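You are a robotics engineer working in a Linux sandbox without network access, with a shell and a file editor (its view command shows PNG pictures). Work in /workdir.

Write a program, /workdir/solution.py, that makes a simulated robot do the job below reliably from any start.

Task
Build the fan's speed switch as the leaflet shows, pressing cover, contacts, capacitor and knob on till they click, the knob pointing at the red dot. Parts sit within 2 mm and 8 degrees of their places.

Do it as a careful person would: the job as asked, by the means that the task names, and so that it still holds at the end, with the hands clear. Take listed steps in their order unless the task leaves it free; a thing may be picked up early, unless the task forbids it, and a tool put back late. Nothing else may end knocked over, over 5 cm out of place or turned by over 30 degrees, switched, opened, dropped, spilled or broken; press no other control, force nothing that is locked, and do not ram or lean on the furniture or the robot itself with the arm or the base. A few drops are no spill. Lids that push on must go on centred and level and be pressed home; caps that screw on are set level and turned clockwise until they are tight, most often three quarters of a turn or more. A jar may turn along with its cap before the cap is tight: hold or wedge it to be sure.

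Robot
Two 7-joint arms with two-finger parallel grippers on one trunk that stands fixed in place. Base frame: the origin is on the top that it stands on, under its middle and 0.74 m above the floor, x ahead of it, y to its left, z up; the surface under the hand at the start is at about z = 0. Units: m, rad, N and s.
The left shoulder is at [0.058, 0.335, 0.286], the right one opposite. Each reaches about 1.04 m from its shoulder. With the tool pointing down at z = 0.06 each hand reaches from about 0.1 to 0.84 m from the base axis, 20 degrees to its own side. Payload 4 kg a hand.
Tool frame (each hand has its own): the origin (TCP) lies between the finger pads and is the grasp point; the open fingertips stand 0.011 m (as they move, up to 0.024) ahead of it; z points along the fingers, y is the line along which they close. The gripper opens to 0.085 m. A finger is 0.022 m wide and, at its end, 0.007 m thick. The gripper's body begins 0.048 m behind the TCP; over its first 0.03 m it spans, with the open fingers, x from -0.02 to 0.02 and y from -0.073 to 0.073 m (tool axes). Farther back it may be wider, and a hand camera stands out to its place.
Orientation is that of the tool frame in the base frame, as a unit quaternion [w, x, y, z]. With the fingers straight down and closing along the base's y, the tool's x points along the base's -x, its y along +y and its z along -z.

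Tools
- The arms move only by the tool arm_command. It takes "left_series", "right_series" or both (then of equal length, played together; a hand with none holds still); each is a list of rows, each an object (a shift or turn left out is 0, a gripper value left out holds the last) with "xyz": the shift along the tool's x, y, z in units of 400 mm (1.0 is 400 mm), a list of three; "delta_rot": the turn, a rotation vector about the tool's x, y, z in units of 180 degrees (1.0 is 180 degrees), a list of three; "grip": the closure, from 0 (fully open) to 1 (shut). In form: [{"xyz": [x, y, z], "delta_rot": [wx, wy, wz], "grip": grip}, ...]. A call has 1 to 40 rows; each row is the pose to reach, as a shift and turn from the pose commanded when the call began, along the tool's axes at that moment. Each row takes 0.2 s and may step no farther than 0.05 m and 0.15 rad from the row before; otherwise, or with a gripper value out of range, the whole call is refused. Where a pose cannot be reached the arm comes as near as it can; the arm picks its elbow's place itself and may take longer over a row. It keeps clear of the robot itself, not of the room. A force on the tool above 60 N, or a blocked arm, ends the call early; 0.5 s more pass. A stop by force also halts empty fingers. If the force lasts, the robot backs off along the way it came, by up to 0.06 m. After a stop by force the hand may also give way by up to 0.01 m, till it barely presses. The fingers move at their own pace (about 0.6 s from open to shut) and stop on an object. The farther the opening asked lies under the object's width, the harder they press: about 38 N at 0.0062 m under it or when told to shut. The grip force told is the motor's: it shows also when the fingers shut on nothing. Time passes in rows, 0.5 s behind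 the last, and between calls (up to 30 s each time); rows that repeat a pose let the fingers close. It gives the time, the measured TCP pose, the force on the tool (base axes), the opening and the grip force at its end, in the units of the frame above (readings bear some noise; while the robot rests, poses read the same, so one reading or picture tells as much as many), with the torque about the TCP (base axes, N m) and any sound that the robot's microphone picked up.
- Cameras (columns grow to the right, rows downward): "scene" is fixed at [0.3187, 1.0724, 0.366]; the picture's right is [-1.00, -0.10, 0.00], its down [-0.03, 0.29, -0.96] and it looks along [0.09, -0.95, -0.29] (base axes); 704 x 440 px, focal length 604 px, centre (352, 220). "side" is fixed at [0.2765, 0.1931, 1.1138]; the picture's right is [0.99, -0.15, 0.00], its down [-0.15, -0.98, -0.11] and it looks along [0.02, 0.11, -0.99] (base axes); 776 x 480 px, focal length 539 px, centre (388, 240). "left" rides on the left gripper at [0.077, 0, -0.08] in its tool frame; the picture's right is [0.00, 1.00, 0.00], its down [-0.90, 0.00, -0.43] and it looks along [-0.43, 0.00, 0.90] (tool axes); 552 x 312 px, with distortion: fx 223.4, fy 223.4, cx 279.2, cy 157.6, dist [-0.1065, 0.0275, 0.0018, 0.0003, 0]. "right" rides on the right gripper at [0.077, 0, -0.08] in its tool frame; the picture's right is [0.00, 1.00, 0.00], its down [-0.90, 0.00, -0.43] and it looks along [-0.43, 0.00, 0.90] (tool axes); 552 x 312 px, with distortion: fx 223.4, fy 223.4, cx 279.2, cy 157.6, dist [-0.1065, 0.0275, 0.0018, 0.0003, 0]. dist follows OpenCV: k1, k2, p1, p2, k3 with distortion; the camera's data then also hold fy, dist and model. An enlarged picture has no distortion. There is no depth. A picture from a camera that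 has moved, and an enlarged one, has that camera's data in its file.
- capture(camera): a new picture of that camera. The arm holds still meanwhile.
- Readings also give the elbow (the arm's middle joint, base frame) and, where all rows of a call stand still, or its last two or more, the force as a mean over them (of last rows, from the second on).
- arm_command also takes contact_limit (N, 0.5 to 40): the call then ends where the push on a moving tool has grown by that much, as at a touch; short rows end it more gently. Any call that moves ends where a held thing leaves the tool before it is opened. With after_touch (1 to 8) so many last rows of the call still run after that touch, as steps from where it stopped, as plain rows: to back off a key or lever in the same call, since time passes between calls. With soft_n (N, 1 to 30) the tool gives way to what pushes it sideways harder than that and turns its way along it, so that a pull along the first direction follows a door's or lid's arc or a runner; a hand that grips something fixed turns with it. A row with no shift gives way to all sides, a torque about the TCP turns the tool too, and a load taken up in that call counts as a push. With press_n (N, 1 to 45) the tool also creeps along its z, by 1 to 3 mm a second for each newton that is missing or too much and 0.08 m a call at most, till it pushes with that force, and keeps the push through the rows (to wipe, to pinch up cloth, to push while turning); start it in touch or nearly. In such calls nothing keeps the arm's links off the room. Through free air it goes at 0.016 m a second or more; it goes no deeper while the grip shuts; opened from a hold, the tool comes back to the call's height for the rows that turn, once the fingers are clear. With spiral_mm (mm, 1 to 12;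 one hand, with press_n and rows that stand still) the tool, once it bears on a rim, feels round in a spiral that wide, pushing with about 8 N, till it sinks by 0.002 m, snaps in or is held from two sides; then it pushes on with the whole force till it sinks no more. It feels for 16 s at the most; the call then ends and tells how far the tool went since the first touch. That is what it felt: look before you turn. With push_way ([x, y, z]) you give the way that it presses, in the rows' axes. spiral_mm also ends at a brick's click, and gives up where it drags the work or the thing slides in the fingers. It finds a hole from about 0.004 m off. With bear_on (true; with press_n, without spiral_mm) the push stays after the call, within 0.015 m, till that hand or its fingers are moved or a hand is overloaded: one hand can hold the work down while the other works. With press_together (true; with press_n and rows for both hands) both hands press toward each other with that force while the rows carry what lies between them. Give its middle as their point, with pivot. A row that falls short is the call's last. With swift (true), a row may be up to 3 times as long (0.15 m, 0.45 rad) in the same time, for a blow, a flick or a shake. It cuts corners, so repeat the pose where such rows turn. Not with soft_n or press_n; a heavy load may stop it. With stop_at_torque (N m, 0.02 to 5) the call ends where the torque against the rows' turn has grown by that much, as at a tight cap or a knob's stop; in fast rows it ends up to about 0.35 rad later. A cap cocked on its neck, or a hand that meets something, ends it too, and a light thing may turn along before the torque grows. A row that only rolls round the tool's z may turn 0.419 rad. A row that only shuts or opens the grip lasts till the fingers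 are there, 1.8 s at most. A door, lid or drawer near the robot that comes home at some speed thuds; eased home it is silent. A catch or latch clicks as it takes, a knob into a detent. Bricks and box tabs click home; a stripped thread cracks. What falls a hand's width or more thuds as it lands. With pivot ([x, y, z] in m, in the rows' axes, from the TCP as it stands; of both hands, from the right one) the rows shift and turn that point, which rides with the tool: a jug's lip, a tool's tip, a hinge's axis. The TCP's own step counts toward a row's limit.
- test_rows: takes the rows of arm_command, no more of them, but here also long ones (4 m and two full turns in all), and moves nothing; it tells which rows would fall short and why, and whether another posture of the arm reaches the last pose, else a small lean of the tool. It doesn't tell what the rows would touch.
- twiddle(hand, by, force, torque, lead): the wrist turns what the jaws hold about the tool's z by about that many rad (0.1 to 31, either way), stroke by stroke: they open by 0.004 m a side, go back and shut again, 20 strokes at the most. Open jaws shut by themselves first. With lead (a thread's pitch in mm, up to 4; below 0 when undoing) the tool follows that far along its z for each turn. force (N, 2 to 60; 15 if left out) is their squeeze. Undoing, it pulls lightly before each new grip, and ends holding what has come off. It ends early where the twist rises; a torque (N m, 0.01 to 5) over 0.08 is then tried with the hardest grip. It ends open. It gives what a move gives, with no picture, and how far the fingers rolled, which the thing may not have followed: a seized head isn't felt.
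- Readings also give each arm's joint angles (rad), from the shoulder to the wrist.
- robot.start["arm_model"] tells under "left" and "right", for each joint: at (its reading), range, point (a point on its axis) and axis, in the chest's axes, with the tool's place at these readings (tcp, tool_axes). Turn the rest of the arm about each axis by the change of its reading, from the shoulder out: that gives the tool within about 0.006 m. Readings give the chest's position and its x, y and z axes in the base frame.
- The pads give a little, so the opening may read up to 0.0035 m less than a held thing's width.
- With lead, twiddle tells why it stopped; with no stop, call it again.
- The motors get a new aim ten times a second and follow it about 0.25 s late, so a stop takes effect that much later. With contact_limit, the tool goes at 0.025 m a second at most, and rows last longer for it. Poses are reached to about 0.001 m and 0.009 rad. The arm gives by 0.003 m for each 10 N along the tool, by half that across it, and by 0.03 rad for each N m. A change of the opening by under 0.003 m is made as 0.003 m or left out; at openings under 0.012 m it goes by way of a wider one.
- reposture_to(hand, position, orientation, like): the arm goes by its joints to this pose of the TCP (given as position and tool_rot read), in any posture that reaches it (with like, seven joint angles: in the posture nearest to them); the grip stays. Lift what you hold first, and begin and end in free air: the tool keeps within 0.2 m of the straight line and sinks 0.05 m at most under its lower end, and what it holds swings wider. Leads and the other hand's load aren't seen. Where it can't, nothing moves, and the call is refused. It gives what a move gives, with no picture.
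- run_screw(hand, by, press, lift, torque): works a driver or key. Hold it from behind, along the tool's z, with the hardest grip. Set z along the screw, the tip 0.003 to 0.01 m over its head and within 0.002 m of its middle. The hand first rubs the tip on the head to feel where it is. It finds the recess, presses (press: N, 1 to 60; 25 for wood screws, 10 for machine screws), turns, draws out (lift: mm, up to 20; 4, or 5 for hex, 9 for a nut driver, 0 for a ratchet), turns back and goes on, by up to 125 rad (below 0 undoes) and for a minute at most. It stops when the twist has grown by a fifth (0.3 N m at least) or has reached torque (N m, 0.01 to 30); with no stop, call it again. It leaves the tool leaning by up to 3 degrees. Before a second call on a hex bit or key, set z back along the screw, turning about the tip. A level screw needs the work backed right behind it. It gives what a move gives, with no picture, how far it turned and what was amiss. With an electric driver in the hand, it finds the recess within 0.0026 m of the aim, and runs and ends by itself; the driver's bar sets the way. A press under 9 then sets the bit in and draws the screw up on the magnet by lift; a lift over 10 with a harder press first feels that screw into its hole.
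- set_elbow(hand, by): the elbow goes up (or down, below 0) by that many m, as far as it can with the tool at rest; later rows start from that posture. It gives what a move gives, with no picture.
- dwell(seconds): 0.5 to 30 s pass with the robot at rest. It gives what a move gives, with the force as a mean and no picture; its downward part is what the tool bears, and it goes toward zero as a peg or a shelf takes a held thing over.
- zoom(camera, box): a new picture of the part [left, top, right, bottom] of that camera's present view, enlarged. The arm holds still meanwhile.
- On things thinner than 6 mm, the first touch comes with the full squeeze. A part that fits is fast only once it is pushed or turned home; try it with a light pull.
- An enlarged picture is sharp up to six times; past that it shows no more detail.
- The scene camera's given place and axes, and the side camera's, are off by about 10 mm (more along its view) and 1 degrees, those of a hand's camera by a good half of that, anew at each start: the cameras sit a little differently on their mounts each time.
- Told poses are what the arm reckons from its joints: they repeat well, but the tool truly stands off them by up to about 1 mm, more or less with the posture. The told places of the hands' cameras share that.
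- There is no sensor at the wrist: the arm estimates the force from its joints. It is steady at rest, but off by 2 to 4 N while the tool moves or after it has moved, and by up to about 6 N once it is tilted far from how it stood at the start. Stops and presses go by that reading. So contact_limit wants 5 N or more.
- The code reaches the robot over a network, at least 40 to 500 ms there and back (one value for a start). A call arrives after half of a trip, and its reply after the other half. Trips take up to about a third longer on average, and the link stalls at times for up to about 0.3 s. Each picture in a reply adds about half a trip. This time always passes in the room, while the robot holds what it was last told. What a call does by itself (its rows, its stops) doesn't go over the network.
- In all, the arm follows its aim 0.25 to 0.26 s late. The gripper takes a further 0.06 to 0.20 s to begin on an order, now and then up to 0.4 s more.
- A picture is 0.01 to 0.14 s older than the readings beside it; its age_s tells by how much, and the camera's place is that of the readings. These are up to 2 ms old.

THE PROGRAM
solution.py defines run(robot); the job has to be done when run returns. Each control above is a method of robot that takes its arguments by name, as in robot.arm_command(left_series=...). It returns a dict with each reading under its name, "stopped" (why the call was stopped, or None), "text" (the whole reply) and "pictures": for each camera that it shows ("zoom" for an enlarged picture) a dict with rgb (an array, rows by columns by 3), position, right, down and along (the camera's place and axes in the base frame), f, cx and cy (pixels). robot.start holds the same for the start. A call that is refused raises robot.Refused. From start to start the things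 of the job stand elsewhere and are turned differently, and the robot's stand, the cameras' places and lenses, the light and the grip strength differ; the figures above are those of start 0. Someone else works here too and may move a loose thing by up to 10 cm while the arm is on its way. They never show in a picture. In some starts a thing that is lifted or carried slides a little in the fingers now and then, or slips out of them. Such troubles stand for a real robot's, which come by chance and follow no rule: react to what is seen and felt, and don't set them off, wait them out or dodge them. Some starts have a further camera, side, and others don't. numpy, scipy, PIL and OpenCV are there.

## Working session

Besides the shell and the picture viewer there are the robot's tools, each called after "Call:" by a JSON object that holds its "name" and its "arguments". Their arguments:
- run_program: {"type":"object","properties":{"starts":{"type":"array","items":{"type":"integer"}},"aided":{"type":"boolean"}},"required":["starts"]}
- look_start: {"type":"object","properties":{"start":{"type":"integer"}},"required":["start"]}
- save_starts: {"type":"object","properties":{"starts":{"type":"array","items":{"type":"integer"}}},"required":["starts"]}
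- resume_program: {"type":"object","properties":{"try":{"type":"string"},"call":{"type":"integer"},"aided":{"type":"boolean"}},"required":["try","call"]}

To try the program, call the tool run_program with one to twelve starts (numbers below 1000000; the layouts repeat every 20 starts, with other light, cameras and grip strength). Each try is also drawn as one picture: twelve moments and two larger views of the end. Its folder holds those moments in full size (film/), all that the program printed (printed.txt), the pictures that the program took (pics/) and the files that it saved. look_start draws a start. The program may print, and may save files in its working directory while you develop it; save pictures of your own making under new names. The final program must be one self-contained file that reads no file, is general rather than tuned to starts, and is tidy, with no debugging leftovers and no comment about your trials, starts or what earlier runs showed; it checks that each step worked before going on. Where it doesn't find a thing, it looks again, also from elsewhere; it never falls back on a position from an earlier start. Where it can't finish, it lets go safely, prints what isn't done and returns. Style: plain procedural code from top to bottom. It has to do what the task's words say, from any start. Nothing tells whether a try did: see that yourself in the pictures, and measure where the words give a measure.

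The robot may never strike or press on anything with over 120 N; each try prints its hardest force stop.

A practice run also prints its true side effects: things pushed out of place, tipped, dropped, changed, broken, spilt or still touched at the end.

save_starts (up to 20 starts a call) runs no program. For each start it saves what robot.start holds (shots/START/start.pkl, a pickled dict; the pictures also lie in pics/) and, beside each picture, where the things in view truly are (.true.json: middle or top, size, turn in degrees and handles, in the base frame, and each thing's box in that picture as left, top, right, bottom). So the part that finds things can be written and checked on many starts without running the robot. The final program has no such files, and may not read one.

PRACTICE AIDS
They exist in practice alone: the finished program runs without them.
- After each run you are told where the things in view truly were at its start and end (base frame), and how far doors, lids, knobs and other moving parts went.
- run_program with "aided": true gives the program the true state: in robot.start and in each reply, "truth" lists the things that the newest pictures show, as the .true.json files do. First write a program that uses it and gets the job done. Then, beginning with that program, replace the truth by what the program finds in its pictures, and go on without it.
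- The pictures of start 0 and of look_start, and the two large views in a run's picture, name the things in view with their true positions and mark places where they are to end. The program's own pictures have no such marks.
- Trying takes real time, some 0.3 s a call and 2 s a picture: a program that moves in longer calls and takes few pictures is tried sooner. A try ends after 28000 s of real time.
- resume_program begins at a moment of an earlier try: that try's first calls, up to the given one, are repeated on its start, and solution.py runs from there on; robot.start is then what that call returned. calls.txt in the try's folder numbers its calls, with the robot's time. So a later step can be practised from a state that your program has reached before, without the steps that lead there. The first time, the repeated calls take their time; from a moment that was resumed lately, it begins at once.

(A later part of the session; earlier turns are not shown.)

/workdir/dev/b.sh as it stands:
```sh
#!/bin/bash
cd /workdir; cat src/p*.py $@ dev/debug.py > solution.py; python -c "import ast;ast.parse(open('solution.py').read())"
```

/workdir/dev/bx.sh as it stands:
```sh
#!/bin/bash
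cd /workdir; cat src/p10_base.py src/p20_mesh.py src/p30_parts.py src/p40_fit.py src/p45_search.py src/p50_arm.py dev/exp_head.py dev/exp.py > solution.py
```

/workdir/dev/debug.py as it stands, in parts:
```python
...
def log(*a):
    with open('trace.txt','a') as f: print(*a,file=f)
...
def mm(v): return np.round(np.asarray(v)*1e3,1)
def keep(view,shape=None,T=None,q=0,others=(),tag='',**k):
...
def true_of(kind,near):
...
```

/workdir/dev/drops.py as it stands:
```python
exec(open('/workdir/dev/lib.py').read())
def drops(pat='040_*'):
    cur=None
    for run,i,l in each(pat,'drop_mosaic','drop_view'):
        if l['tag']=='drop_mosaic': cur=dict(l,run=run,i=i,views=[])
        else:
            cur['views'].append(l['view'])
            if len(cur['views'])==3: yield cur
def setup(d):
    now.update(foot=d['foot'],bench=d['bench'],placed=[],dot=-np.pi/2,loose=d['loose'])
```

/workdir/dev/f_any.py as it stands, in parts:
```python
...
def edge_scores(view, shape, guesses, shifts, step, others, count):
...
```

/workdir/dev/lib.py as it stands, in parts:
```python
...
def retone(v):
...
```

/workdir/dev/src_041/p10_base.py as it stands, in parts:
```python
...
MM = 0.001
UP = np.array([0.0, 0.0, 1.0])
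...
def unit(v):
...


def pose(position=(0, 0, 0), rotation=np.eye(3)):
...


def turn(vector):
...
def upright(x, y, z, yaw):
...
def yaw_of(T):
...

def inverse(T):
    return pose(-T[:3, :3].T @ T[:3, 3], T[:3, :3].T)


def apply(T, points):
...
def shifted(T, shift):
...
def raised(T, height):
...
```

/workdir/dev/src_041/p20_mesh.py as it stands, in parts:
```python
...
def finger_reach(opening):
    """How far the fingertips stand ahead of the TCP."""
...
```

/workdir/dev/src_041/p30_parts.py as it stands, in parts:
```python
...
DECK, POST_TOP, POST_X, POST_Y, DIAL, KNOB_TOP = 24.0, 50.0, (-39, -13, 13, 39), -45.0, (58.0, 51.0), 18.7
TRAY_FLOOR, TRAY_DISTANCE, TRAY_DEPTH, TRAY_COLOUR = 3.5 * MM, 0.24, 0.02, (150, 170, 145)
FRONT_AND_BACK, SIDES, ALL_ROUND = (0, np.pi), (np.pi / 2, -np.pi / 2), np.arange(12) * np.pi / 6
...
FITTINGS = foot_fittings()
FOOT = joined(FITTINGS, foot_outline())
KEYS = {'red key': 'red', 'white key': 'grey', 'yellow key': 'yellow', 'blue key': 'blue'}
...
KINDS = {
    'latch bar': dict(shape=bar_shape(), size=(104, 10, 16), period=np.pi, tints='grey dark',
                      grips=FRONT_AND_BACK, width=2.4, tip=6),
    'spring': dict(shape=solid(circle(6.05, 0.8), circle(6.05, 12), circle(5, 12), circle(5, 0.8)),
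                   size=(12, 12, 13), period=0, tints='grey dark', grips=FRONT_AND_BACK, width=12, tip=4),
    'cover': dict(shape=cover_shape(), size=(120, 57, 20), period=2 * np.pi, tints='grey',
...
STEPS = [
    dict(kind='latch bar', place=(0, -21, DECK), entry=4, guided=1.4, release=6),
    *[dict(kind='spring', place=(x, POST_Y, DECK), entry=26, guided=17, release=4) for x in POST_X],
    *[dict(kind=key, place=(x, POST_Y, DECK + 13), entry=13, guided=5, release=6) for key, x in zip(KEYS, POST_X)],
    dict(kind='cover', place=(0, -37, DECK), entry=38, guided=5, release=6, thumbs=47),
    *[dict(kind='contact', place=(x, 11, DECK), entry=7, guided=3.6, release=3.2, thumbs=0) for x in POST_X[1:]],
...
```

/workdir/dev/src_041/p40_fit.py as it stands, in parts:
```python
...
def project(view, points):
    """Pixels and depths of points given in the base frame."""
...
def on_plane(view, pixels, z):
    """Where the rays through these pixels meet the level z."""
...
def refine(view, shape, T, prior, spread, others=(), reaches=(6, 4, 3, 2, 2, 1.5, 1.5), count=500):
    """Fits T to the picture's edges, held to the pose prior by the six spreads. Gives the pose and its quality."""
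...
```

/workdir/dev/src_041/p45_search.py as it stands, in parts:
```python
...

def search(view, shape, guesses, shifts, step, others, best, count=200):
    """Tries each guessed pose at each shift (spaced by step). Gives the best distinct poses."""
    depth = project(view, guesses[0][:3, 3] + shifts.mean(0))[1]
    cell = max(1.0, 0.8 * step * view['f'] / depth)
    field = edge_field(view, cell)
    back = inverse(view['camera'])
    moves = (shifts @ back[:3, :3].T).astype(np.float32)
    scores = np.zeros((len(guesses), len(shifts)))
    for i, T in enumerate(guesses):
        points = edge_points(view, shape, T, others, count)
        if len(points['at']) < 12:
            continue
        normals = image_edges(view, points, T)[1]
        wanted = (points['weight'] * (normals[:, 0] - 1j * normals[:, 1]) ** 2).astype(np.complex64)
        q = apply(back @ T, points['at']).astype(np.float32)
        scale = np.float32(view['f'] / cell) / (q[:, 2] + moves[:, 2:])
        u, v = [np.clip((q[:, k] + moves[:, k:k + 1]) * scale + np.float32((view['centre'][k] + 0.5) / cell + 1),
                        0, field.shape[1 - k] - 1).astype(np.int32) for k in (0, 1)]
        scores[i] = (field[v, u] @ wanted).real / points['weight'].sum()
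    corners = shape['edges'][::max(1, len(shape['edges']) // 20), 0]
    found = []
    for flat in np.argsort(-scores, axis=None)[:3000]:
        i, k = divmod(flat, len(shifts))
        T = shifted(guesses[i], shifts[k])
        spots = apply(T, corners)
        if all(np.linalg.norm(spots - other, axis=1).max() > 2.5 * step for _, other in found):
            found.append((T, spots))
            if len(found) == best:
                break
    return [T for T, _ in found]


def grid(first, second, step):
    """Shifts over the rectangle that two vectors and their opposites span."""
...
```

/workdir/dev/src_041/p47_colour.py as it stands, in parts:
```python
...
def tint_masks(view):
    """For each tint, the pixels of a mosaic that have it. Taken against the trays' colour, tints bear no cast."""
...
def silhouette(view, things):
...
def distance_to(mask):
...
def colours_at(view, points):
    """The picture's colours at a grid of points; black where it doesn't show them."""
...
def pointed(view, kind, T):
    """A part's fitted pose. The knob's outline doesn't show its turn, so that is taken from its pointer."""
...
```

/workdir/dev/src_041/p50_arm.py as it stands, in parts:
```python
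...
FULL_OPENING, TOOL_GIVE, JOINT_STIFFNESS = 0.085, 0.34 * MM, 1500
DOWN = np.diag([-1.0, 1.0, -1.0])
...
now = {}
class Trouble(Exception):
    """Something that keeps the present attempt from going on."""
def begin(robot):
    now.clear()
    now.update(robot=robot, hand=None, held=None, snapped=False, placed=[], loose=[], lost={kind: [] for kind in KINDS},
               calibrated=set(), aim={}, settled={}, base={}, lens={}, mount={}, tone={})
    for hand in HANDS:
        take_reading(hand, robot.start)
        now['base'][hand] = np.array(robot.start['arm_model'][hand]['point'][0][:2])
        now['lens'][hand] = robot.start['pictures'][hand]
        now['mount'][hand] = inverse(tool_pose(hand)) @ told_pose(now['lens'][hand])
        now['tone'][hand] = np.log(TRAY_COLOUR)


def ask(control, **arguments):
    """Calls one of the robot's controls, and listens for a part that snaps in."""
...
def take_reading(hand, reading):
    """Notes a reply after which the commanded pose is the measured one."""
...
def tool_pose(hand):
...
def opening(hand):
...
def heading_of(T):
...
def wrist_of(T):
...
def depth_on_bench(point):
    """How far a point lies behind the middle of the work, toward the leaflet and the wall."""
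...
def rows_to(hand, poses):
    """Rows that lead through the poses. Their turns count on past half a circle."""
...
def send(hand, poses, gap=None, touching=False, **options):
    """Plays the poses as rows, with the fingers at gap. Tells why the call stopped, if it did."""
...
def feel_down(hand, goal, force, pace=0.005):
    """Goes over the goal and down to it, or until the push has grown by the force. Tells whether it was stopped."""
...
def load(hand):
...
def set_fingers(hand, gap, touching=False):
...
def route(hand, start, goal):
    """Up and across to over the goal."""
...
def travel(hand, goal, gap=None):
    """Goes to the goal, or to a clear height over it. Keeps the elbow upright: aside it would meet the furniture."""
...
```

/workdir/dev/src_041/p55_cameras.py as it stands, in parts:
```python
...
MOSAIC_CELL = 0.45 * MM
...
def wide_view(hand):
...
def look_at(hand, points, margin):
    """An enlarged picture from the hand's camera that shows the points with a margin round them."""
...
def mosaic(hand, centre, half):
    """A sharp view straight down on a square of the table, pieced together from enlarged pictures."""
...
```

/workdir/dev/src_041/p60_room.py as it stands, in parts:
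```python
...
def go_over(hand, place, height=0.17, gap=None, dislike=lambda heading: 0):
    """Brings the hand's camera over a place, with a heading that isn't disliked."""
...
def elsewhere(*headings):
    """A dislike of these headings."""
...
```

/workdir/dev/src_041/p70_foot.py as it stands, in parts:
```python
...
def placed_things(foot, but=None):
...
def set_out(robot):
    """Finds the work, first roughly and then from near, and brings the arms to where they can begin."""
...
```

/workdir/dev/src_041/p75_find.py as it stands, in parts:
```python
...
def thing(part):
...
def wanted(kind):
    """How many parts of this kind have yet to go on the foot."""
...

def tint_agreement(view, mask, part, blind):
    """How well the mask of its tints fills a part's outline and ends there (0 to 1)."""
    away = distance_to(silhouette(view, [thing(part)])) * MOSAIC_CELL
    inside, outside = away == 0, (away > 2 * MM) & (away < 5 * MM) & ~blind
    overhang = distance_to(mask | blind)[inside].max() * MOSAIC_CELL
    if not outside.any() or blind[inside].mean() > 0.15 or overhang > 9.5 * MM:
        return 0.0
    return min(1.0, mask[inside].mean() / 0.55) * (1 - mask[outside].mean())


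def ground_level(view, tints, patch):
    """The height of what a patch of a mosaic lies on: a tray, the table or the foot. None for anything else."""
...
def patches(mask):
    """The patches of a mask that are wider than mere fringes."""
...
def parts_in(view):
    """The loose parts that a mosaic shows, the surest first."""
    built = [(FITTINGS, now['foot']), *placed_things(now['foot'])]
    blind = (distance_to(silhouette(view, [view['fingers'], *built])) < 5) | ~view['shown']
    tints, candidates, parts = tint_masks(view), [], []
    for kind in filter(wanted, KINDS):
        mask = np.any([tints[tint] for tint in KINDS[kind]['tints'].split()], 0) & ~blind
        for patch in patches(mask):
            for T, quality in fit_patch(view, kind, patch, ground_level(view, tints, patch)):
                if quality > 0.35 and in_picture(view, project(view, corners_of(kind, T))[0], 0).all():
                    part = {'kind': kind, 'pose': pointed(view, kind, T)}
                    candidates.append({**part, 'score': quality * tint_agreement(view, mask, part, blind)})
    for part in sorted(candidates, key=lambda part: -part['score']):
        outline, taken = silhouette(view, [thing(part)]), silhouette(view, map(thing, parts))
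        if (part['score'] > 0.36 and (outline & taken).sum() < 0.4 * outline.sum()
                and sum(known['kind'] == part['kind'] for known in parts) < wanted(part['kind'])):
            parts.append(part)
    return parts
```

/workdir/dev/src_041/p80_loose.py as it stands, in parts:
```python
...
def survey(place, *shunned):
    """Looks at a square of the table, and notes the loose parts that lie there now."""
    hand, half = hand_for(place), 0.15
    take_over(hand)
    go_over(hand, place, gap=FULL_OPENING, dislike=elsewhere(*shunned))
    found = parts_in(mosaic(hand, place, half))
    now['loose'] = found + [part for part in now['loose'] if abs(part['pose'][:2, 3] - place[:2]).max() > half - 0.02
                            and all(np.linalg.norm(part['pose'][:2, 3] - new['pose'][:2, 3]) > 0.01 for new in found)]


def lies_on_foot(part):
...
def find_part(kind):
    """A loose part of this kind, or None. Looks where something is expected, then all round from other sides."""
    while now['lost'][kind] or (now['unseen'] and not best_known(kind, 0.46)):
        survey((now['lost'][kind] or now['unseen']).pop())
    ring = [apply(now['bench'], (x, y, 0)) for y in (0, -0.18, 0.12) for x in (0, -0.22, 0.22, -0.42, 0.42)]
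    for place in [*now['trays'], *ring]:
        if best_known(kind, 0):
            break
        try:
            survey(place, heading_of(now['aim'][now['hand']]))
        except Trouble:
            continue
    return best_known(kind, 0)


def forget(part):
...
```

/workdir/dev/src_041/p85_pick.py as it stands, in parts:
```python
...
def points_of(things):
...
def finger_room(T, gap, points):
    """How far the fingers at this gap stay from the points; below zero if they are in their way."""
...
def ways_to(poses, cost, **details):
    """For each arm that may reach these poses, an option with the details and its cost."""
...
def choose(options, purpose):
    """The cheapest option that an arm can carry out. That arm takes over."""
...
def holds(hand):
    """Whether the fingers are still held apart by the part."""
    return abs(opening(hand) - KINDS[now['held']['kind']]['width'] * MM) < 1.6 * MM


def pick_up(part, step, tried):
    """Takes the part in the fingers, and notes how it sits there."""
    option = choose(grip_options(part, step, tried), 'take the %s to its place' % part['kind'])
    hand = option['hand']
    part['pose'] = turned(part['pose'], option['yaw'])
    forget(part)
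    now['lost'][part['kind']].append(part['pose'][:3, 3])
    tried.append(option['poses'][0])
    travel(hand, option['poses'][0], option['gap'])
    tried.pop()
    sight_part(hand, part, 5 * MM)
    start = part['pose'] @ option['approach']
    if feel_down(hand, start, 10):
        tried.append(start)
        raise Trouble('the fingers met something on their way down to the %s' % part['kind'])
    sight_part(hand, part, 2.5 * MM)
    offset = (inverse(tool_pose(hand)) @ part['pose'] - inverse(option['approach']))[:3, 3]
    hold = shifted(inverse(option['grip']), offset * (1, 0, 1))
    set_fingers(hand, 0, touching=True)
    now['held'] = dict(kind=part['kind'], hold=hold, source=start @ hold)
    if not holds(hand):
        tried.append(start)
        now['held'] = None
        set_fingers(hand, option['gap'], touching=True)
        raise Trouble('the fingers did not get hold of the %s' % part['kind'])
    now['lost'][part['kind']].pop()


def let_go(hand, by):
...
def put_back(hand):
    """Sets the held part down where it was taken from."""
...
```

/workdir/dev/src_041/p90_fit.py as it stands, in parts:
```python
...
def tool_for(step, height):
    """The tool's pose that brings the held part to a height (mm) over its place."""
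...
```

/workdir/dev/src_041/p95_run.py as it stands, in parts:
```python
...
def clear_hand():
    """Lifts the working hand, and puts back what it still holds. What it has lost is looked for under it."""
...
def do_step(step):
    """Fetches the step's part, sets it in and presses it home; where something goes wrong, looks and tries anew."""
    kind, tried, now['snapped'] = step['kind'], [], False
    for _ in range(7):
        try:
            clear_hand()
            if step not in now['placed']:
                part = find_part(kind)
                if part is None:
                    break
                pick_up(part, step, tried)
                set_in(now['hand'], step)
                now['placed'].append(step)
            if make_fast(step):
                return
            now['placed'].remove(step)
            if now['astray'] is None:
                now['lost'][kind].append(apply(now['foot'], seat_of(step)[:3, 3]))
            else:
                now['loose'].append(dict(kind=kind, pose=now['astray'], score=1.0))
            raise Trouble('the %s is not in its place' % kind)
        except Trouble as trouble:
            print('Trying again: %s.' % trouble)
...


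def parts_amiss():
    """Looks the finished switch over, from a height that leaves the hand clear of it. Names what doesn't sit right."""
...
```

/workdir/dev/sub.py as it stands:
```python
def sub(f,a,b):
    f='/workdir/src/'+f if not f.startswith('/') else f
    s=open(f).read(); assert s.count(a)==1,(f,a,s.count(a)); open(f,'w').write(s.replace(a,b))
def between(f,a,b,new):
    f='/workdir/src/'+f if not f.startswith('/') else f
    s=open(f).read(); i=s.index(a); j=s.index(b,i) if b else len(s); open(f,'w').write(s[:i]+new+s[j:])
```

```bash
cd /workdir && cat > dev/e1.py <<'E'
exec(open('/workdir/dev/sub.py').read())
sub('p45_search.py','''def search(view, shape, guesses, shifts, step, others, best, count=200):
    """Tries each guessed pose at each shift (spaced by step). Gives the best distinct poses."""
''','''def edge_scores(view, shape, guesses, shifts, step, others=(), count=200):
    """How well each guessed pose, at each shift (spaced by step), agrees with the picture's edges."""
''')
sub('p45_search.py','''.real / points['weight'].sum()
    corners =''','''.real / points['weight'].sum()
    return scores


def search(view, shape, guesses, shifts, step, others, best):
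    """The best distinct poses among the guesses and shifts."""
    scores = edge_scores(view, shape, guesses, shifts, step, others)
    corners =''')
sub('p50_arm.py','''placed=[], loose=[], lost={kind: [] for kind in KINDS},
               calibrated=set(), aim={}, settled={}, base={}, lens={}, mount={}, tone={})''','''fallen=False, placed=[], loose=[], vacant=[],
               lost={kind: [] for kind in KINDS}, calibrated=set(), aim={}, settled={}, base={}, lens={}, mount={},
               tone={})''')
sub('p80_loose.py','''    """Looks at a square of the table, and notes the loose parts that lie there now."""''','''    """Looks at a square of the table, and notes the loose parts that lie there now. Gives the mosaic."""''')
sub('p80_loose.py','''    found = parts_in(mosaic(hand, place, half))
''','''    view = mosaic(hand, place, half)
    found = parts_in(view)
''')
sub('p80_loose.py','''for new in found)]
''','''for new in found)]
    return view
''')
sub('p80_loose.py','''        survey((now['lost'][kind] or now['unseen']).pop())
''','''        place = (now['lost'][kind] or now['unseen']).pop()
        if now['fallen']:
            look_for_fallen(kind, place)
        else:
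            survey(place)
''')
sub('p85_pick.py','''    return abs(opening(hand) - KINDS[now['held']['kind']]['width'] * MM) < 1.6 * MM
''','''    return abs(opening(hand) - now['held']['width']) < 1.6 * MM
''')
sub('p85_pick.py','''hold=hold, source=start @ hold)
''','''hold=hold, source=start @ hold, width=KINDS[part['kind']]['width'] * MM)
''')
sub('p85_pick.py','''    now['lost'][part['kind']].pop()

''','''    now['vacant'].append(now['lost'][part['kind']].pop())

''')
sub('p95_run.py','''            now['held'] = None
        if now''','''            now.update(held=None, fallen=True)
        if now''')
sub('p95_run.py','''    kind, tried, now['snapped'] = step['kind'], [], False
    for _ in range(7):
        try:
''','''    kind, tried = step['kind'], []
    now.update(snapped=False, fallen=False)
    for attempt in range(8):
        now['fallen'] |= attempt > 1
        try:
''')
sub('p95_run.py','''                    break
''','''                    break
                if tilt_of(part['pose']) > TOPPLED:
                    stand_up(part)
                    continue
''')
sub('p95_run.py','''            now['placed'].remove(step)
''','''            now['placed'].remove(step)
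            now['fallen'] = True
''')
sub('p10_base.py','''def inverse(T):''','''def tilt_of(T):
    return np.arccos(np.clip(T[2, 2], -1, 1))


def inverse(T):''')
E
python dev/e1.py && cat > src/p87_fallen.py <<'E'


# ---------------------------------------------------------------- parts that have fallen

SURE, TOPPLED, MOST_TURN = 0.6, 0.6, 1.4


def middle_of(kind):
    return KINDS[kind]['size'][2] / 2 * MM * UP


def resting(kind, rotation, place):
    """A part so turned, with its middle over a place and its lowest point at that place's height."""
    lowest = (KINDS[kind]['shape']['edges'] @ rotation[2]).min()
    return pose((*(place - rotation @ middle_of(kind))[:2], place[2] - lowest), rotation)


def stray_places(view, kind):
    """The ground under patches of this kind's tints that nothing known accounts for, those of its size first."""
    known = [view['fingers'], (FITTINGS, now['foot']), *placed_things(now['foot']), *map(thing, now['loose'])]
    tints, free = tint_masks(view), (distance_to(silhouette(view, known)) > 5) & view['shown']
    width, depth, height = np.array(KINDS[kind]['size']) * MM
    places = []
    for patch in patches(tinted(tints, kind) & free):
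        level = ground_level(view, tints, patch)
        misfit = abs(np.log(patch.sum() * MOSAIC_CELL ** 2 / (width * max(depth, height))))
        if level is not None and misfit < 1.8:
            spots = on_plane(view, np.argwhere(patch)[:, ::-1], level + min(depth, height) / 2)
            places.append((misfit, np.r_[(spots.min(0) + spots.max(0))[:2] / 2, level]))
    return [place for _, place in sorted(places, key=lambda entry: entry[0])]


def any_pose(views, kind, place):
    """The pose near a place that fits a part best to all the pictures, however it is turned, and its quality."""
    shape, size = KINDS[kind]['shape'], max(KINDS[kind]['size']) * MM
    step = np.clip(size / 14, 1.4 * MM, 3 * MM)
    faces = Rotation.create_group('O').as_matrix()
    rotations = [turn(yaw * UP) @ face for yaw in np.arange(0, np.pi / 2, 2 * step / size) for face in faces]
    if size < 0.1:
        rotations += list(Rotation.random(2000, 0).as_matrix())
        heights = np.arange(0, 6 * MM, step)
    else:
        rotations = [R for R in [*rotations, *Rotation.random(40000, 0).as_matrix()] if tilt_of(R) < TOPPLED]
        heights = np.arange(0, (DECK + 6) * MM, step) - place[2]
    guesses, span = [resting(kind, R, place) for R in rotations], 12 * MM + size / 12
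    shifts = np.concatenate([grid((span, 0, 0), (0, span, 0), step) + z * UP for z in heights])
    scores = sum(edge_scores(view, shape, guesses, shifts, step, count=100) for view in views)
    built, fits = [(FITTINGS, now['foot']), *placed_things(now['foot'])], []
    for i in np.argsort(-scores.max(1))[:24]:
        T, qualities = shifted(guesses[i], shifts[scores[i].argmax()]), []
        for play, view in product(step * np.array([1, 0.5, 0.25, 0.15]), views):
            reach = np.clip(play * view['f'] / project(view, place)[1], 1.5, 14)
            T, quality = refine(view, shape, T, T, np.repeat((play, 4 * play / size), 3), [view['fingers'], *built],
                                (reach, reach), 250)
            qualities.append(quality)
        fits.append((T, np.mean(qualities[-len(views):])))
    return max(fits, key=lambda fit: fit[1])


def look_for_fallen(kind, place):
    """Surveys a place. While a part of this kind is missing, looks at what might be it from three sides."""
    before = [part['pose'][:3, 3] for part in now['loose']]
    view = survey(place)
    now['loose'] = [part for part in now['loose'] if part['score'] > SURE
                    or any(np.linalg.norm(part['pose'][:3, 3] - old) < 3 * MM for old in before)]
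    for stray in stray_places(view, kind)[:3]:
        if sum(part['kind'] == kind for part in now['loose']) >= wanted(kind):
            return
        hand, views = now['hand'], []
        for _ in range(3):
            go_over(hand, stray, 0.11, FULL_OPENING, elsewhere(*[heading_of(seen['tool']) for seen in views]))
            views.append(look_at(hand, [stray + middle_of(kind)], (max(KINDS[kind]['size']) / 2 + 20) * MM))
        T, quality = any_pose(views, kind, stray)
        if quality > 0.52:
            now['loose'].append(dict(kind=kind, pose=pointed(views[-1], kind, T), score=1.0))


def hand_room(T, gap, points):
    """How far the fingers stay from the points, or a quarter of that for the gripper's body and its camera."""
    x, y, z = apply(inverse(T), points).T
    return min(finger_room(T, gap, points), np.max([x - 0.105, -0.025 - x, abs(y) - 0.075, z + 0.048], 0).min() / 4)


def stand_up_options(part):
    """The ways to take a toppled part with the hand leaning back, and to set it down with the hand leaning forward."""
    kind, T = part['kind'], part['pose']
    things = [thing(known) for known in now['loose'] if known is not part]
    points = points_of([*things, (FOOT, now['foot']), *placed_things(now['foot'])])
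    spots = [spot for spot in now['vacant'] if abs(spot[2] - TRAY_FLOOR) < MM
             and np.linalg.norm(points - spot, axis=1).min() > 25 * MM]
    swing, options = min(tilt_of(T), MOST_TURN), []
    for heading, pitch in product({*KINDS[kind]['grips'], *(ALL_ROUND if kind == 'spring' else ())}, (-0.42, -0.3)):
        pass
    return options
E
```

```text
(no output)
```

```bash
cd /workdir && cat > dev/e2.py <<'E'
exec(open('/workdir/dev/sub.py').read())
between('p87_fallen.py','def stand_up_options(part):',None,'''def stand_up_options(part):
    """The ways to take a toppled part with the hand leaning back, and to set it down with the hand leaning forward."""
    kind, T = part['kind'], part['pose']
    width, depth, _ = np.array(KINDS[kind]['size']) * MM
    points = points_of([(FOOT, now['foot']), *placed_things(now['foot']), *map(thing, now['loose'])])
    spots = [spot for spot in now['vacant']
             if abs(spot[2] - TRAY_FLOOR) < MM and np.linalg.norm(points - spot, axis=1).min() > 25 * MM]
    amount, options = min(tilt_of(T), MOST_TURN), []
    for heading, pitch in product(np.arange(0, 2 * np.pi, np.pi / (12 if width == depth else 2)), (-0.42, -0.3)):
        closing = T[:3, :3] @ turn(heading * UP)[:, 1]
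        across = unit(np.cross(UP, closing))
        R = np.c_[across, closing, np.cross(across, closing)] @ turn((0, pitch, 0))
        gap = np.hypot(width * np.sin(heading), depth * np.cos(heading)) + 8 * MM
        start = pose(apply(T, middle_of(kind)) - finger_reach(gap) * R[:, 2], R)
        hold = inverse(start) @ T
        righted = DOWN @ turn((0, pitch + amount, 0)) @ hold[:3, :3]
        if abs(closing[2]) > 0.3 or tilt_of(righted) > tilt_of(T) - amount + 0.25:
            continue
        for spot, yaw in product(spots, ALL_ROUND):
            goal = resting(kind, turn(yaw * UP) @ righted, spot)
            poses = [start, goal @ inverse(hold)]
            cost = 20 * abs(closing[2]) + 10 * pitch + sum(3 * max(0.0, 3 - hand_room(P, gap, points) / MM)
                                                          + 100 * max(0.0, depth_on_bench(wrist_of(P))) for P in poses)
            options += ways_to(poses, cost, gap=gap, hold=hold, goal=goal)
    return options


def stand_up(part):
    """Turns a toppled part toward upright by nearly a quarter turn, and sets it down on a free place of a tray."""
    kind = part['kind']
    forget(part)
    now['lost'][kind].append(part['pose'][:3, 3])
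    option = choose(stand_up_options(part), 'stand the %s up' % kind)
    hand = option['hand']
    travel(hand, option['poses'][0], option['gap'])
    feel_down(hand, option['poses'][0], 8)
    short = tool_pose(hand)[2, 3] - option['poses'][0][2, 3]
    if short > 3 * MM:
        raise Trouble('the fingers met something on their way down to the fallen %s' % kind)
    set_fingers(hand, 0, touching=True)
    if opening(hand) < option['gap'] - 15 * MM:
        set_fingers(hand, option['gap'], touching=True)
        raise Trouble('the fingers did not get hold of the fallen %s' % kind)
    now['held'] = dict(kind=kind, hold=inverse(tool_pose(hand)) @ part['pose'], source=option['goal'],
                       width=opening(hand))
    now['lost'][kind].pop()
    put_back(hand)
''')
sub('p75_find.py','''        mask = np.any([tints[tint] for tint in KINDS[kind]['tints'].split()], 0) & ~blind
''','''        mask = tinted(tints, kind) & ~blind
''')
sub('p75_find.py','''def tint_agreement(''','''def tinted(tints, kind):
    return np.any([tints[tint] for tint in KINDS[kind]['tints'].split()], 0)


def tint_agreement(''')
E
python dev/e2.py && cat > dev/t_d6.py <<'E'
exec(open('/workdir/dev/drops.py').read())
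cache=pickle.load(open('/workdir/dev/drop_parts.pkl','rb')); ims=[]
k0,k1=int(sys.argv[1]),int(sys.argv[2])
for n,d in enumerate(drops()):
    if n%k1!=k0: continue
    t=d['true']; setup(d); c=np.array(t['centre']); kind=d['kind']
    now['loose']=[p for p in cache[n] if p['score']>SURE and np.linalg.norm(p['pose'][:2,3]-c[:2])>.015]
    P=[p for p in stray_places(d['view'],kind) if np.linalg.norm((p-c)[:2])<.025]
    if not P: print(n,kind,t['tilt'],'no place'); continue
    t0=time.time(); T,q=any_pose(d['views'],kind,P[0])
    print(n,kind,'true tilt',t['tilt'],'found %.0f'%np.degrees(tilt_of(T)),'err',((apply(T,middle_of(kind))-t['centre'])*1e3).round(1),'q %.2f'%q,'%.0fs'%(time.time()-t0),flush=True)
E
(OMP_NUM_THREADS=1 python dev/t_d6.py 0 2 > dev/o0.txt 2>&1 & OMP_NUM_THREADS=1 python dev/t_d6.py 1 2 > dev/o1.txt 2>&1; wait); cat dev/o0.txt dev/o1.txt | sort -n
```

```text
0 spring true tilt 0 found 6 err [ 1.3 -0.5 -7.5] q 0.47 13s
1 red key true tilt 97 found 97 err [ 0.6 -0.2 -1.2] q 0.75 10s
2 contact true tilt 0 found 178 err [-0.8 -0.5 -7.7] q 0.52 9s
3 contact 90 no place
4 capacitor true tilt 90 found 89 err [-0.9  0.1 -0.9] q 0.76 6s
5 knob true tilt 0 found 0 err [-0.6 -0.4 -0. ] q 0.56 9s
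6 white key true tilt 0 found 0 err [ 0.5 -0.8 -1. ] q 0.65 10s
7 yellow key true tilt 96 found 96 err [ 0.2 -0.7 -0.8] q 0.69 10s
8 latch bar true tilt 106 found 6 err [-4.6  0.8  8.4] q 0.38 21s
9 spring true tilt 0 found 13 err [ 1.7 -0.4 -8.3] q 0.48 13s
10 blue key true tilt 19 found 19 err [ 0.5 -1.  -0.9] q 0.69 9s
11 contact true tilt 90 found 114 err [ 0.2 -3.4 -4.2] q 0.33 10s
12 spring true tilt 0 found 9 err [ 2.5 -1.4 -6.9] q 0.47 13s
13 cover true tilt 19 found 19 err [ 0.3 -0.4 -0.5] q 0.91 29s
14 spring true tilt 0 found 171 err [ 0.1 -3.7 -4.4] q 0.57 12s
15 spring true tilt 0 found 11 err [ 3.6  0.9 -7.3] q 0.54 12s
16 red key true tilt 0 found 0 err [-0.3 -0.5 -1.3] q 0.67 9s
17 contact true tilt 0 found 2 err [0.1 0.5 0.1] q 0.52 9s
18 contact true tilt 0 found 0 err [0.8 0.1 0.2] q 0.58 9s
19 capacitor true tilt 90 found 89 err [-0.7  0.1 -0.6] q 0.65 6s
20 knob true tilt 0 found 179 err [-0.6 -0.6 -2.1] q 0.63 9s
21 white key true tilt 180 found 180 err [-0.1  0.3 -0. ] q 0.53 9s
22 yellow key true tilt 96 found 96 err [-0.3 -0.6 -0.5] q 0.68 9s
23 latch bar true tilt 0 found 3 err [ 0.2 -0.  -0.7] q 0.68 21s
24 spring true tilt 0 found 4 err [ 1.1 -0.5 -5.2] q 0.61 13s
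25 blue key true tilt 0 found 1 err [-0.3 -0.4 -1.2] q 0.80 9s
26 contact true tilt 180 found 177 err [-0.1  0.9 -1.8] q 0.56 9s
27 spring true tilt 0 found 172 err [ 0.9  1.8 -9.5] q 0.49 13s
28 cover true tilt 0 found 0 err [-0.4 -0.2 -0.2] q 0.93 28s
29 spring true tilt 0 found 170 err [-0.3 -2.8 -5.3] q 0.56 13s
30 spring true tilt 0 found 170 err [-0.8 -2.9 -7.9] q 0.52 13s
31 red key true tilt 96 found 96 err [-0.2  0.2 -0.6] q 0.85 9s
32 contact true tilt 0 found 1 err [-0.1 -0.1  0.1] q 0.73 9s
33 contact true tilt 90 found 91 err [ 0.2  0.5 -0. ] q 0.61 10s
34 capacitor 180 no place
35 knob true tilt 0 found 0 err [ 0.4  0.2 -0.5] q 0.66 9s
36 white key true tilt 0 found 0 err [ 0.4  0.4 -0.9] q 0.69 9s
37 latch bar true tilt 0 found 1 err [-0.4  0.1 -1.3] q 0.73 22s
38 spring true tilt 180 found 8 err [ 1.2  0.2 -6.5] q 0.56 15s
39 blue key true tilt 0 found 0 err [-0.3  0.3 -1.3] q 0.81 10s
40 contact true tilt 0 found 0 err [-0.5  0.6  0.4] q 0.71 11s
41 spring true tilt 0 found 6 err [-1.3  0.3 -8. ] q 0.53 14s
42 cover true tilt 170 found 10 err [  1.8   2.  -17. ] q 0.61 28s
43 spring true tilt 0 found 170 err [ 1.3  0.8 -8.6] q 0.54 12s
44 red key true tilt 0 found 0 err [-0.  -0.1 -1.6] q 0.86 9s
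45 contact true tilt 0 found 0 err [ 0.4 -0.  -0.2] q 0.65 9s
46 contact true tilt 0 found 0 err [-0.1  0.1 -0.4] q 0.78 9s
47 capacitor true tilt 0 found 179 err [ 0.1  0.5 -3. ] q 0.76 5s
48 knob true tilt 0 found 1 err [-0.4 -0.3 -0.9] q 0.63 8s
49 white key true tilt 0 found 0 err [-0.4 -0.7 -1. ] q 0.61 8s
50 yellow key true tilt 0 found 0 err [-0.5  0.  -1.2] q 0.67 8s
51 latch bar true tilt 0 found 2 err [ 0.4  0.  -1.5] q 0.64 20s
52 spring true tilt 90 found 93 err [ 1.8  1.2 -4. ] q 0.51 12s
53 blue key true tilt 49 found 49 err [ 0.6 -0.1 -1.1] q 0.70 8s
54 contact true tilt 0 found 2 err [-0.1  0.1 -0.2] q 0.58 9s
55 spring true tilt 90 found 95 err [ 0.1  1.5 -1.8] q 0.53 12s
56 cover true tilt 9 found 9 err [ 0.4  0.1 -1.2] q 0.95 27s
```

```bash
cd /workdir && cat > dev/e3.py <<'E'
exec(open('/workdir/dev/sub.py').read())
between('p87_fallen.py','''        T, qualities = shifted(guesses[i]''','''def look_for_fallen''','''        T = guess = shifted(guesses[i], shifts[scores[i].argmax()])
        qualities = []
        for play, view in product(step * np.array([1, 0.5, 0.25, 0.15]), views):
            reach = np.clip(play * view['f'] / project(view, place)[1], 1.5, 14)
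            T, quality = refine(view, shape, T, T, np.repeat((play, 4 * play / size), 3), [view['fingers'], *built],
                                (reach, reach), 250)
            T = raised(T, max(0.0, resting(kind, T[:3, :3], place)[2, 3] + heights[0] - 1.5 * MM - T[2, 3]))
            qualities.append(quality)
        fits.append((T, np.mean(qualities[-len(views):])))
    now['fits']=fits
    return max(fits, key=lambda fit: fit[1])


''')
E
python dev/e3.py && cat > dev/t_d6.py <<'E'
exec(open('/workdir/dev/drops.py').read())
cache=pickle.load(open('/workdir/dev/drop_parts.pkl','rb')); ims=[]
k0,k1,res=int(sys.argv[1]),int(sys.argv[2]),float(sys.argv[3])*MM
def coarser(v,c):
    k=min(1,project(v,c)[1]/v['f']/res)
    rgb=cv2.resize(v['rgb'],None,fx=k,fy=k,interpolation=cv2.INTER_AREA)
    return retone({**v,'rgb':rgb,'f':v['f']*k,'centre':(v['centre']+.5)*k-.5,'size':np.array(rgb.shape[1::-1])})
for n,d in enumerate(drops()):
    if n%k1!=k0 or d['kind'] in('cover','latch bar') or (d['kind'] in KEYS and d['true']['tilt']<3 and n%3): continue
    t=d['true']; setup(d); c=np.array(t['centre']); kind=d['kind']
    now['loose']=[p for p in cache[n] if p['score']>SURE and np.linalg.norm(p['pose'][:2,3]-c[:2])>.015]
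    P=[p for p in stray_places(d['view'],kind) if np.linalg.norm((p-c)[:2])<.025]
    if not P: print(n,kind,t['tilt'],'no place'); continue
    t0=time.time(); T,q=any_pose([coarser(v,c) for v in d['views']],kind,P[0])
    cl=[max([q for T,q in now['fits'] if a<=np.degrees(tilt_of(T))<b],default=0) for a,b in((0,35),(35,145),(145,181))]
    print(n,kind,'true',t['tilt'],'found %.0f'%np.degrees(tilt_of(T)),'err',((apply(T,middle_of(kind))-t['centre'])*1e3).round(1),'q %.2f'%q,np.round(cl,2),flush=True)
E
(OMP_NUM_THREADS=1 python dev/t_d6.py 0 2 0.3 > dev/o0.txt 2>&1 & OMP_NUM_THREADS=1 python dev/t_d6.py 1 2 0.3 > dev/o1.txt 2>&1; wait); cat dev/o0.txt dev/o1.txt | sort -k2,2 -k1,1n
```

```text
10 blue key true 19 found 19 err [ 0.5 -1.  -0.8] q 0.77 [0.77 0.38 0.  ]
39 blue key true 0 found 0 err [-0.2  0.4 -1.4] q 0.82 [0.82 0.41 0.  ]
53 blue key true 49 found 49 err [ 0.6  0.  -1.3] q 0.80 [0.34 0.8  0.  ]
4 capacitor true 90 found 91 err [ 0.1 -0.8 -1.1] q 0.81 [0.   0.81 0.  ]
19 capacitor true 90 found 89 err [-0.8  0.1 -0.7] q 0.73 [0.38 0.73 0.39]
34 capacitor 180 no place
47 capacitor true 0 found 0 err [-0.   0.6 -1.6] q 0.80 [0.8  0.45 0.79]
2 contact true 0 found 179 err [-0.9 -0.4 -8.2] q 0.75 [0.   0.39 0.75]
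3 contact 90 no place
11 contact true 90 found 96 err [-0.9 -0.7  0.8] q 0.47 [0.   0.47 0.36]
17 contact true 0 found 1 err [-0.4  0.2  0.3] q 0.72 [0.72 0.46 0.  ]
18 contact true 0 found 0 err [ 0.8 -0.2  0.6] q 0.75 [0.75 0.52 0.  ]
26 contact true 180 found 177 err [-0.   0.7 -1.6] q 0.76 [0.   0.   0.76]
32 contact true 0 found 1 err [-0. -0.  0.] q 0.81 [0.81 0.38 0.  ]
33 contact true 90 found 91 err [ 0.4  0.8 -0.5] q 0.78 [0.   0.78 0.  ]
40 contact true 0 found 0 err [-0.4  0.6  0.3] q 0.84 [0.84 0.46 0.43]
45 contact true 0 found 0 err [ 0.4 -0.  -0.2] q 0.79 [0.79 0.42 0.  ]
46 contact true 0 found 0 err [-0.   0.2 -0.5] q 0.85 [0.85 0.42 0.41]
54 contact true 0 found 0 err [ 0.2  0.3 -0.3] q 0.83 [0.83 0.43 0.  ]
5 knob true 0 found 0 err [-0.6 -0.4 -0.1] q 0.67 [0.67 0.   0.63]
20 knob true 0 found 179 err [-0.8 -0.7 -1.6] q 0.59 [0.   0.   0.59]
35 knob true 0 found 0 err [ 0.4  0.2 -0.5] q 0.70 [0.7  0.   0.62]
48 knob true 0 found 1 err [-0.4 -0.3 -0.7] q 0.79 [0.79 0.   0.36]
1 red key true 97 found 97 err [ 0.7 -0.2 -1.3] q 0.84 [0.   0.84 0.  ]
31 red key true 96 found 96 err [-0.2  0.2 -0.6] q 0.87 [0.   0.87 0.  ]
0 spring true 0 found 7 err [ 0.4 -1.1 -2.4] q 0.67 [0.67 0.   0.  ]
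9 spring true 0 found 10 err [ 0.4 -0.9 -2.3] q 0.67 [0.67 0.   0.  ]
12 spring true 0 found 173 err [ 0.7 -1.1 -2.4] q 0.70 [0.7 0.  0.7]
14 spring true 0 found 173 err [ 0.5 -0.2 -1.7] q 0.75 [0.   0.   0.75]
15 spring true 0 found 177 err [ 0.7 -0.1 -2.2] q 0.69 [0.69 0.   0.69]
24 spring true 0 found 176 err [-0.1  0.  -2.3] q 0.70 [0.69 0.   0.7 ]
27 spring true 0 found 174 err [ 0.1 -0.3 -2. ] q 0.72 [0.   0.   0.72]
29 spring true 0 found 175 err [ 1.   0.8 -2.5] q 0.66 [0.   0.   0.66]
30 spring true 0 found 174 err [-0.1  1.  -2.3] q 0.74 [0.74 0.   0.74]
38 spring true 180 found 177 err [ 0.5  0.6 -2.7] q 0.76 [0.75 0.   0.76]
41 spring true 0 found 1 err [-0.3  0.3 -1.7] q 0.74 [0.74 0.   0.7 ]
43 spring true 0 found 170 err [-0.2 -0.1 -1.5] q 0.73 [0.   0.   0.73]
52 spring true 90 found 85 err [ 0.1  0.4 -0.4] q 0.73 [0.   0.73 0.  ]
55 spring true 90 found 86 err [ 0.2  0.4 -0.9] q 0.71 [0.   0.71 0.  ]
6 white key true 0 found 0 err [ 0.5 -0.7 -1.1] q 0.69 [0.69 0.33 0.18]
21 white key true 180 found 180 err [-0.4 -0.  -0.3] q 0.71 [0.31 0.36 0.71]
36 white key true 0 found 0 err [ 0.5  0.3 -1.3] q 0.78 [0.78 0.41 0.24]
7 yellow key true 96 found 96 err [ 0.3 -0.5 -1.2] q 0.70 [0.38 0.7  0.  ]
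22 yellow key true 96 found 96 err [-0.1 -0.6 -0.9] q 0.77 [0.   0.77 0.  ]
```

```bash
cd /workdir && cat > dev/e4.py <<'E'
exec(open('/workdir/dev/sub.py').read())
sub('p87_fallen.py','''    now['fits']=fits
''','')
sub('p87_fallen.py','''def look_for_fallen(''','''def print_brightness(views, T):
    """How bright the capacitor's broad faces are high up, where its print stands."""
    band = np.dstack(np.meshgrid(np.arange(-14, 14.1, 0.5), 10, np.arange(18.5, 22.6, 0.5))[0:3]).reshape(3, -1)
    return 0


def settled(views, kind, T, level):
    """Decides what the edges leave open: which end is up, and whether a small part stands flat."""
    twin = T @ pose(2 * middle_of(kind), turn((np.pi, 0, 0)))
    if kind == 'spring':
        T = min(T, twin, key=tilt_of)
    if kind == 'capacitor':
        T = max(T, twin, key=lambda P: sum(print_brightness(view, P) for view in views))
    if is_small(kind) and tilt_of(T) < 0.22:
        T = upright(*apply(T, middle_of(kind))[:2], level, yaw_of(T))
    return pointed(views[-1], kind, T)


def look_for_fallen(''')
between('p87_fallen.py','def print_brightness','def settled','''def print_brightness(view, T):
    """How bright the capacitor's broad face toward the camera is high up, where its print stands."""
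    side = np.sign(apply(inverse(T), view['camera'][:3, 3])[1])
    band = np.array([[(x, 10 * side, z) for x in range(-14, 15)] for z in range(19, 23)])
    return colours_at(view, apply(T, band * MM)).mean()


''')
sub('p87_fallen.py','''def resting(''','''def is_small(kind):
    return max(KINDS[kind]['size']) < 100


def resting(''')
sub('p87_fallen.py','if size < 0.1:','if is_small(kind):')
sub('p87_fallen.py',"(max(KINDS[kind]['size']) / 2 + 20) * MM","(38 + max(KINDS[kind]['size']) / 3) * MM")
sub('p87_fallen.py','''        if quality > 0.52:
            now['loose'].append(dict(kind=kind, pose=pointed(views[-1], kind, T), score=1.0))''','''        if quality > SURE:
            now['loose'].append(dict(kind=kind, pose=settled(views, kind, T, stray[2]), score=1.0))''')
E
python dev/e4.py && cat > dev/x_drop2.py <<'E'

# experiment: drop parts once on their way; go on after a step that fails
_hover=hover; DROPPED=[]; RNG=[]
def hover(hand,step):
    if not RNG: RNG.append(np.random.default_rng(int(abs(now['foot'][0,3])*1e7)))
    rng=RNG[0]
    if step not in DROPPED:
        DROPPED.append(step)
        if rng.random()<CHANCE.get(step['kind'],0.7):
            poses=route(hand,now['aim'][hand],tool_for(step,step['entry']+12))
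            k=rng.integers(2,len(poses)+1)
            if k>12:
                send(hand,poses[:k-8]); poses=poses[k-8:]; k=8
            poses=(poses+[poses[-1]]*3)[:k+2]
            rows=rows_to(hand,poses); rows[k-1]['grip']=float(np.clip(1-(opening(hand)+0.008)/FULL_OPENING,0,1))
            take_reading(hand,ask('arm_command',**{hand+'_series':rows}))
            ask('dwell',seconds=1.0); wide_view(hand)
            log('DROP',step['kind'],[(t['name'],t['centre'],t['tilt']) for t in now.get('truth') or [] if t['tilt']>3 and 'leaf' not in t['name']])
            raise Trouble('test drop')
    return _hover(hand,step)
CHANCE={'latch bar':0.5,'cover':0.5}
_any=any_pose
def any_pose(views,kind,place):
    T,q=_any(views,kind,place); c=apply(T,middle_of(kind)); t=true_of(kind,c)
    ids=[keep(v,KINDS[kind]['shape'],T,q,(),'any_pose',place=place,foot=now['foot'],placed=list(now['placed'])) for v in views]
    log('  ANY',ids,kind,'q %.2f tilt %.0f'%(q,np.degrees(tilt_of(T))),'at',mm(c),'place',mm(place),*(('TRUE',mm(t['centre']-c),t['tilt']) if t else ())); return T,q
_su=stand_up
def stand_up(part):
    log('  STAND',part['kind'],'tilt %.0f'%np.degrees(tilt_of(part['pose']))); _su(part); wide_view(now['hand'])
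    t=true_of(part['kind'],now['lost'][part['kind']][-1]); log('  STOOD',t and (t['centre'],t['tilt']))
def run(robot):
    begin(robot); set_out(robot)
    for step in STEPS:
        try: do_step(step)
        except Trouble as e:
            log('FAILED',step['kind']); print('FAILED',step['kind'])
            try: clear_hand()
            except Trouble: now['held']=None
    print(parts_amiss())
E
dev/b.sh dev/x_drop2.py
```

```text
(no output)
```

Call:
{"name": "run_program", "arguments": {"starts": [500,501], "aided": true}}

```text
start 500: the program ran to its end; ended at 1807 s after 1250 calls; force stops 1, the hardest at 60 N; side effects: none; picture: runs/042_start500/film.png
truly, at the start (base frame, m): weighted fan foot middle [0.346, 0.22, 0.025], turned -131.0 degrees; key spring middle [0.536, 0.464, 0.011], turned -118.0 degrees; red switch key middle [0.549, 0.357, 0.017], turned -118.0 degrees; key spring middle [0.515, 0.426, 0.011], turned -118.0 degrees; white switch key middle [0.59, 0.435, 0.017], turned -118.0 degrees; key spring middle [0.494, 0.387, 0.011], turned -118.0 degrees; yellow switch key middle [0.528, 0.319, 0.017], turned -118.0 degrees; key spring middle [0.473, 0.348, 0.011], turned -118.0 degrees; blue switch key middle [0.57, 0.396, 0.017], turned -118.0 degrees; latch bar middle [0.622, 0.343, 0.012], turned -118.0 degrees; contact block middle [0.211, 0.115, 0.016], turned -135.0 degrees; contact block middle [0.172, 0.076, 0.016], turned -135.0 degrees; contact block middle [0.132, 0.036, 0.016], turned -135.0 degrees; switch cover middle [0.265, -0.018, 0.014], turned -135.0 degrees; capacitor middle [0.243, 0.067, 0.019], turned -135.0 degrees; timer knob middle [0.18, 0.005, 0.013], turned -135.0 degrees
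truly, at the end (base frame, m): weighted fan foot middle [0.346, 0.221, 0.025], turned -131.0 degrees; key spring middle [0.338, 0.278, 0.031], turned -97.0 degrees; red switch key middle [0.338, 0.278, 0.05], turned -131.0 degrees; white switch key middle [0.321, 0.259, 0.05], turned -131.0 degrees; yellow switch key middle [0.304, 0.239, 0.05], turned -131.0 degrees; blue switch key middle [0.599, 0.339, 0.013], turned 2.0 degrees; latch bar middle [0.63, 0.337, 0.007], turned -96.0 degrees; contact block middle [0.363, 0.223, 0.036], turned -131.0 degrees; contact block middle [0.155, 0.084, 0.011], turned -98.0 degrees; contact block middle [0.346, 0.203, 0.036], turned -131.0 degrees; switch cover middle [0.318, 0.244, 0.034], turned -131.0 degrees; capacitor middle [0.42, 0.23, 0.039], turned -131.0 degrees; timer knob middle [0.347, 0.143, 0.034], turned -131.0 degrees; contact tray middle [0.223, 0.025, 0.006], turned -135.0 degrees; switch leaflet middle [0.593, 0.004, 0.133], turned -129.0 degrees; key tray middle [0.568, 0.372, 0.006], turned -118.0 degrees
Trying again: test drop.
FAILED latch bar
Trying again: test drop.
Trying again: test drop.
Trying again: test drop.
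Trying again: test drop.
Trying again: no arm can reach to stand the blue key up.
Trying again: no arm can reach to stand the blue key up.
Trying again: no arm can reach to stand the blue key up.
Trying again: no arm can reach to stand the blue key up.
Trying again: no arm can reach to stand the blue key up.
FAILED blue key
Trying again: the contact is not where it was.
Trying again: test drop.
Trying again: test drop.
Trying again: no arm can reach to stand the contact up.
Trying again: no arm can reach to stand the contact up.
Trying again: no arm can reach to stand the contact up.
FAILED contact
Trying again: test drop.
Trying again: test drop.
['blue key', 'contact']

start 501: the program ran to its end; ended at 1331 s after 971 calls; force stops 0; side effects: none; picture: runs/042_start501/film.png
truly, at the start (base frame, m): weighted fan foot middle [0.232, -0.088, 0.025], turned -101.0 degrees; key spring middle [0.155, 0.219, 0.011], turned -88.0 degrees; red switch key middle [0.219, 0.133, 0.017], turned -88.0 degrees; key spring middle [0.156, 0.175, 0.011], turned -88.0 degrees; white switch key middle [0.217, 0.221, 0.017], turned -88.0 degrees; key spring middle [0.157, 0.131, 0.011], turned -88.0 degrees; yellow switch key middle [0.221, 0.089, 0.017], turned -88.0 degrees; key spring middle [0.159, 0.087, 0.011], turned -88.0 degrees; blue switch key middle [0.218, 0.177, 0.017], turned -88.0 degrees; latch bar middle [0.291, 0.158, 0.012], turned -88.0 degrees; contact block middle [0.168, -0.269, 0.016], turned -90.0 degrees; contact block middle [0.168, -0.325, 0.016], turned -90.0 degrees; contact block middle [0.168, -0.381, 0.016], turned -90.0 degrees; switch cover middle [0.3, -0.325, 0.014], turned -90.0 degrees; capacitor middle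 [0.224, -0.281, 0.019], turned -90.0 degrees; timer knob middle [0.224, -0.369, 0.013], turned -90.0 degrees
truly, at the end (base frame, m): weighted fan foot middle [0.231, -0.088, 0.025], turned -101.0 degrees; key spring middle [0.196, -0.042, 0.031], turned -37.0 degrees; red switch key middle [0.195, -0.042, 0.05], turned -101.0 degrees; key spring middle [0.191, -0.067, 0.031], turned -31.0 degrees; white switch key middle [0.19, -0.067, 0.05], turned -101.0 degrees; key spring middle [0.186, -0.092, 0.031], turned -80.0 degrees; yellow switch key middle [0.185, -0.093, 0.05], turned -101.0 degrees; key spring middle [0.18, -0.118, 0.031], turned -103.0 degrees; blue switch key middle [0.18, -0.118, 0.05], turned -101.0 degrees; latch bar middle [0.212, -0.085, 0.032], turned -101.0 degrees; contact block middle [0.237, -0.116, 0.037], turned -101.0 degrees; contact block middle [0.241, -0.103, 0.036], turned -101.0 degrees; contact block middle [0.246, -0.078, 0.036], turned -101.0 degrees; switch cover middle [0.196, -0.082, 0.034], turned -101.0 degrees; capacitor middle [0.291, -0.043, 0.039], turned -101.0 degrees; timer knob middle [0.271, -0.155, 0.034], turned -100.0 degrees
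Trying again: test drop.
Trying again: test drop.
Trying again: the spring is not where it was.
Trying again: test drop.
Trying again: test drop.
Trying again: test drop.
Trying again: test drop.
Trying again: test drop.
Trying again: test drop.
Trying again: test drop.
Trying again: test drop.
FAILED contact
Trying again: the capacitor is not where it was.
Trying again: test drop.
Trying again: test drop.
['contact']
```

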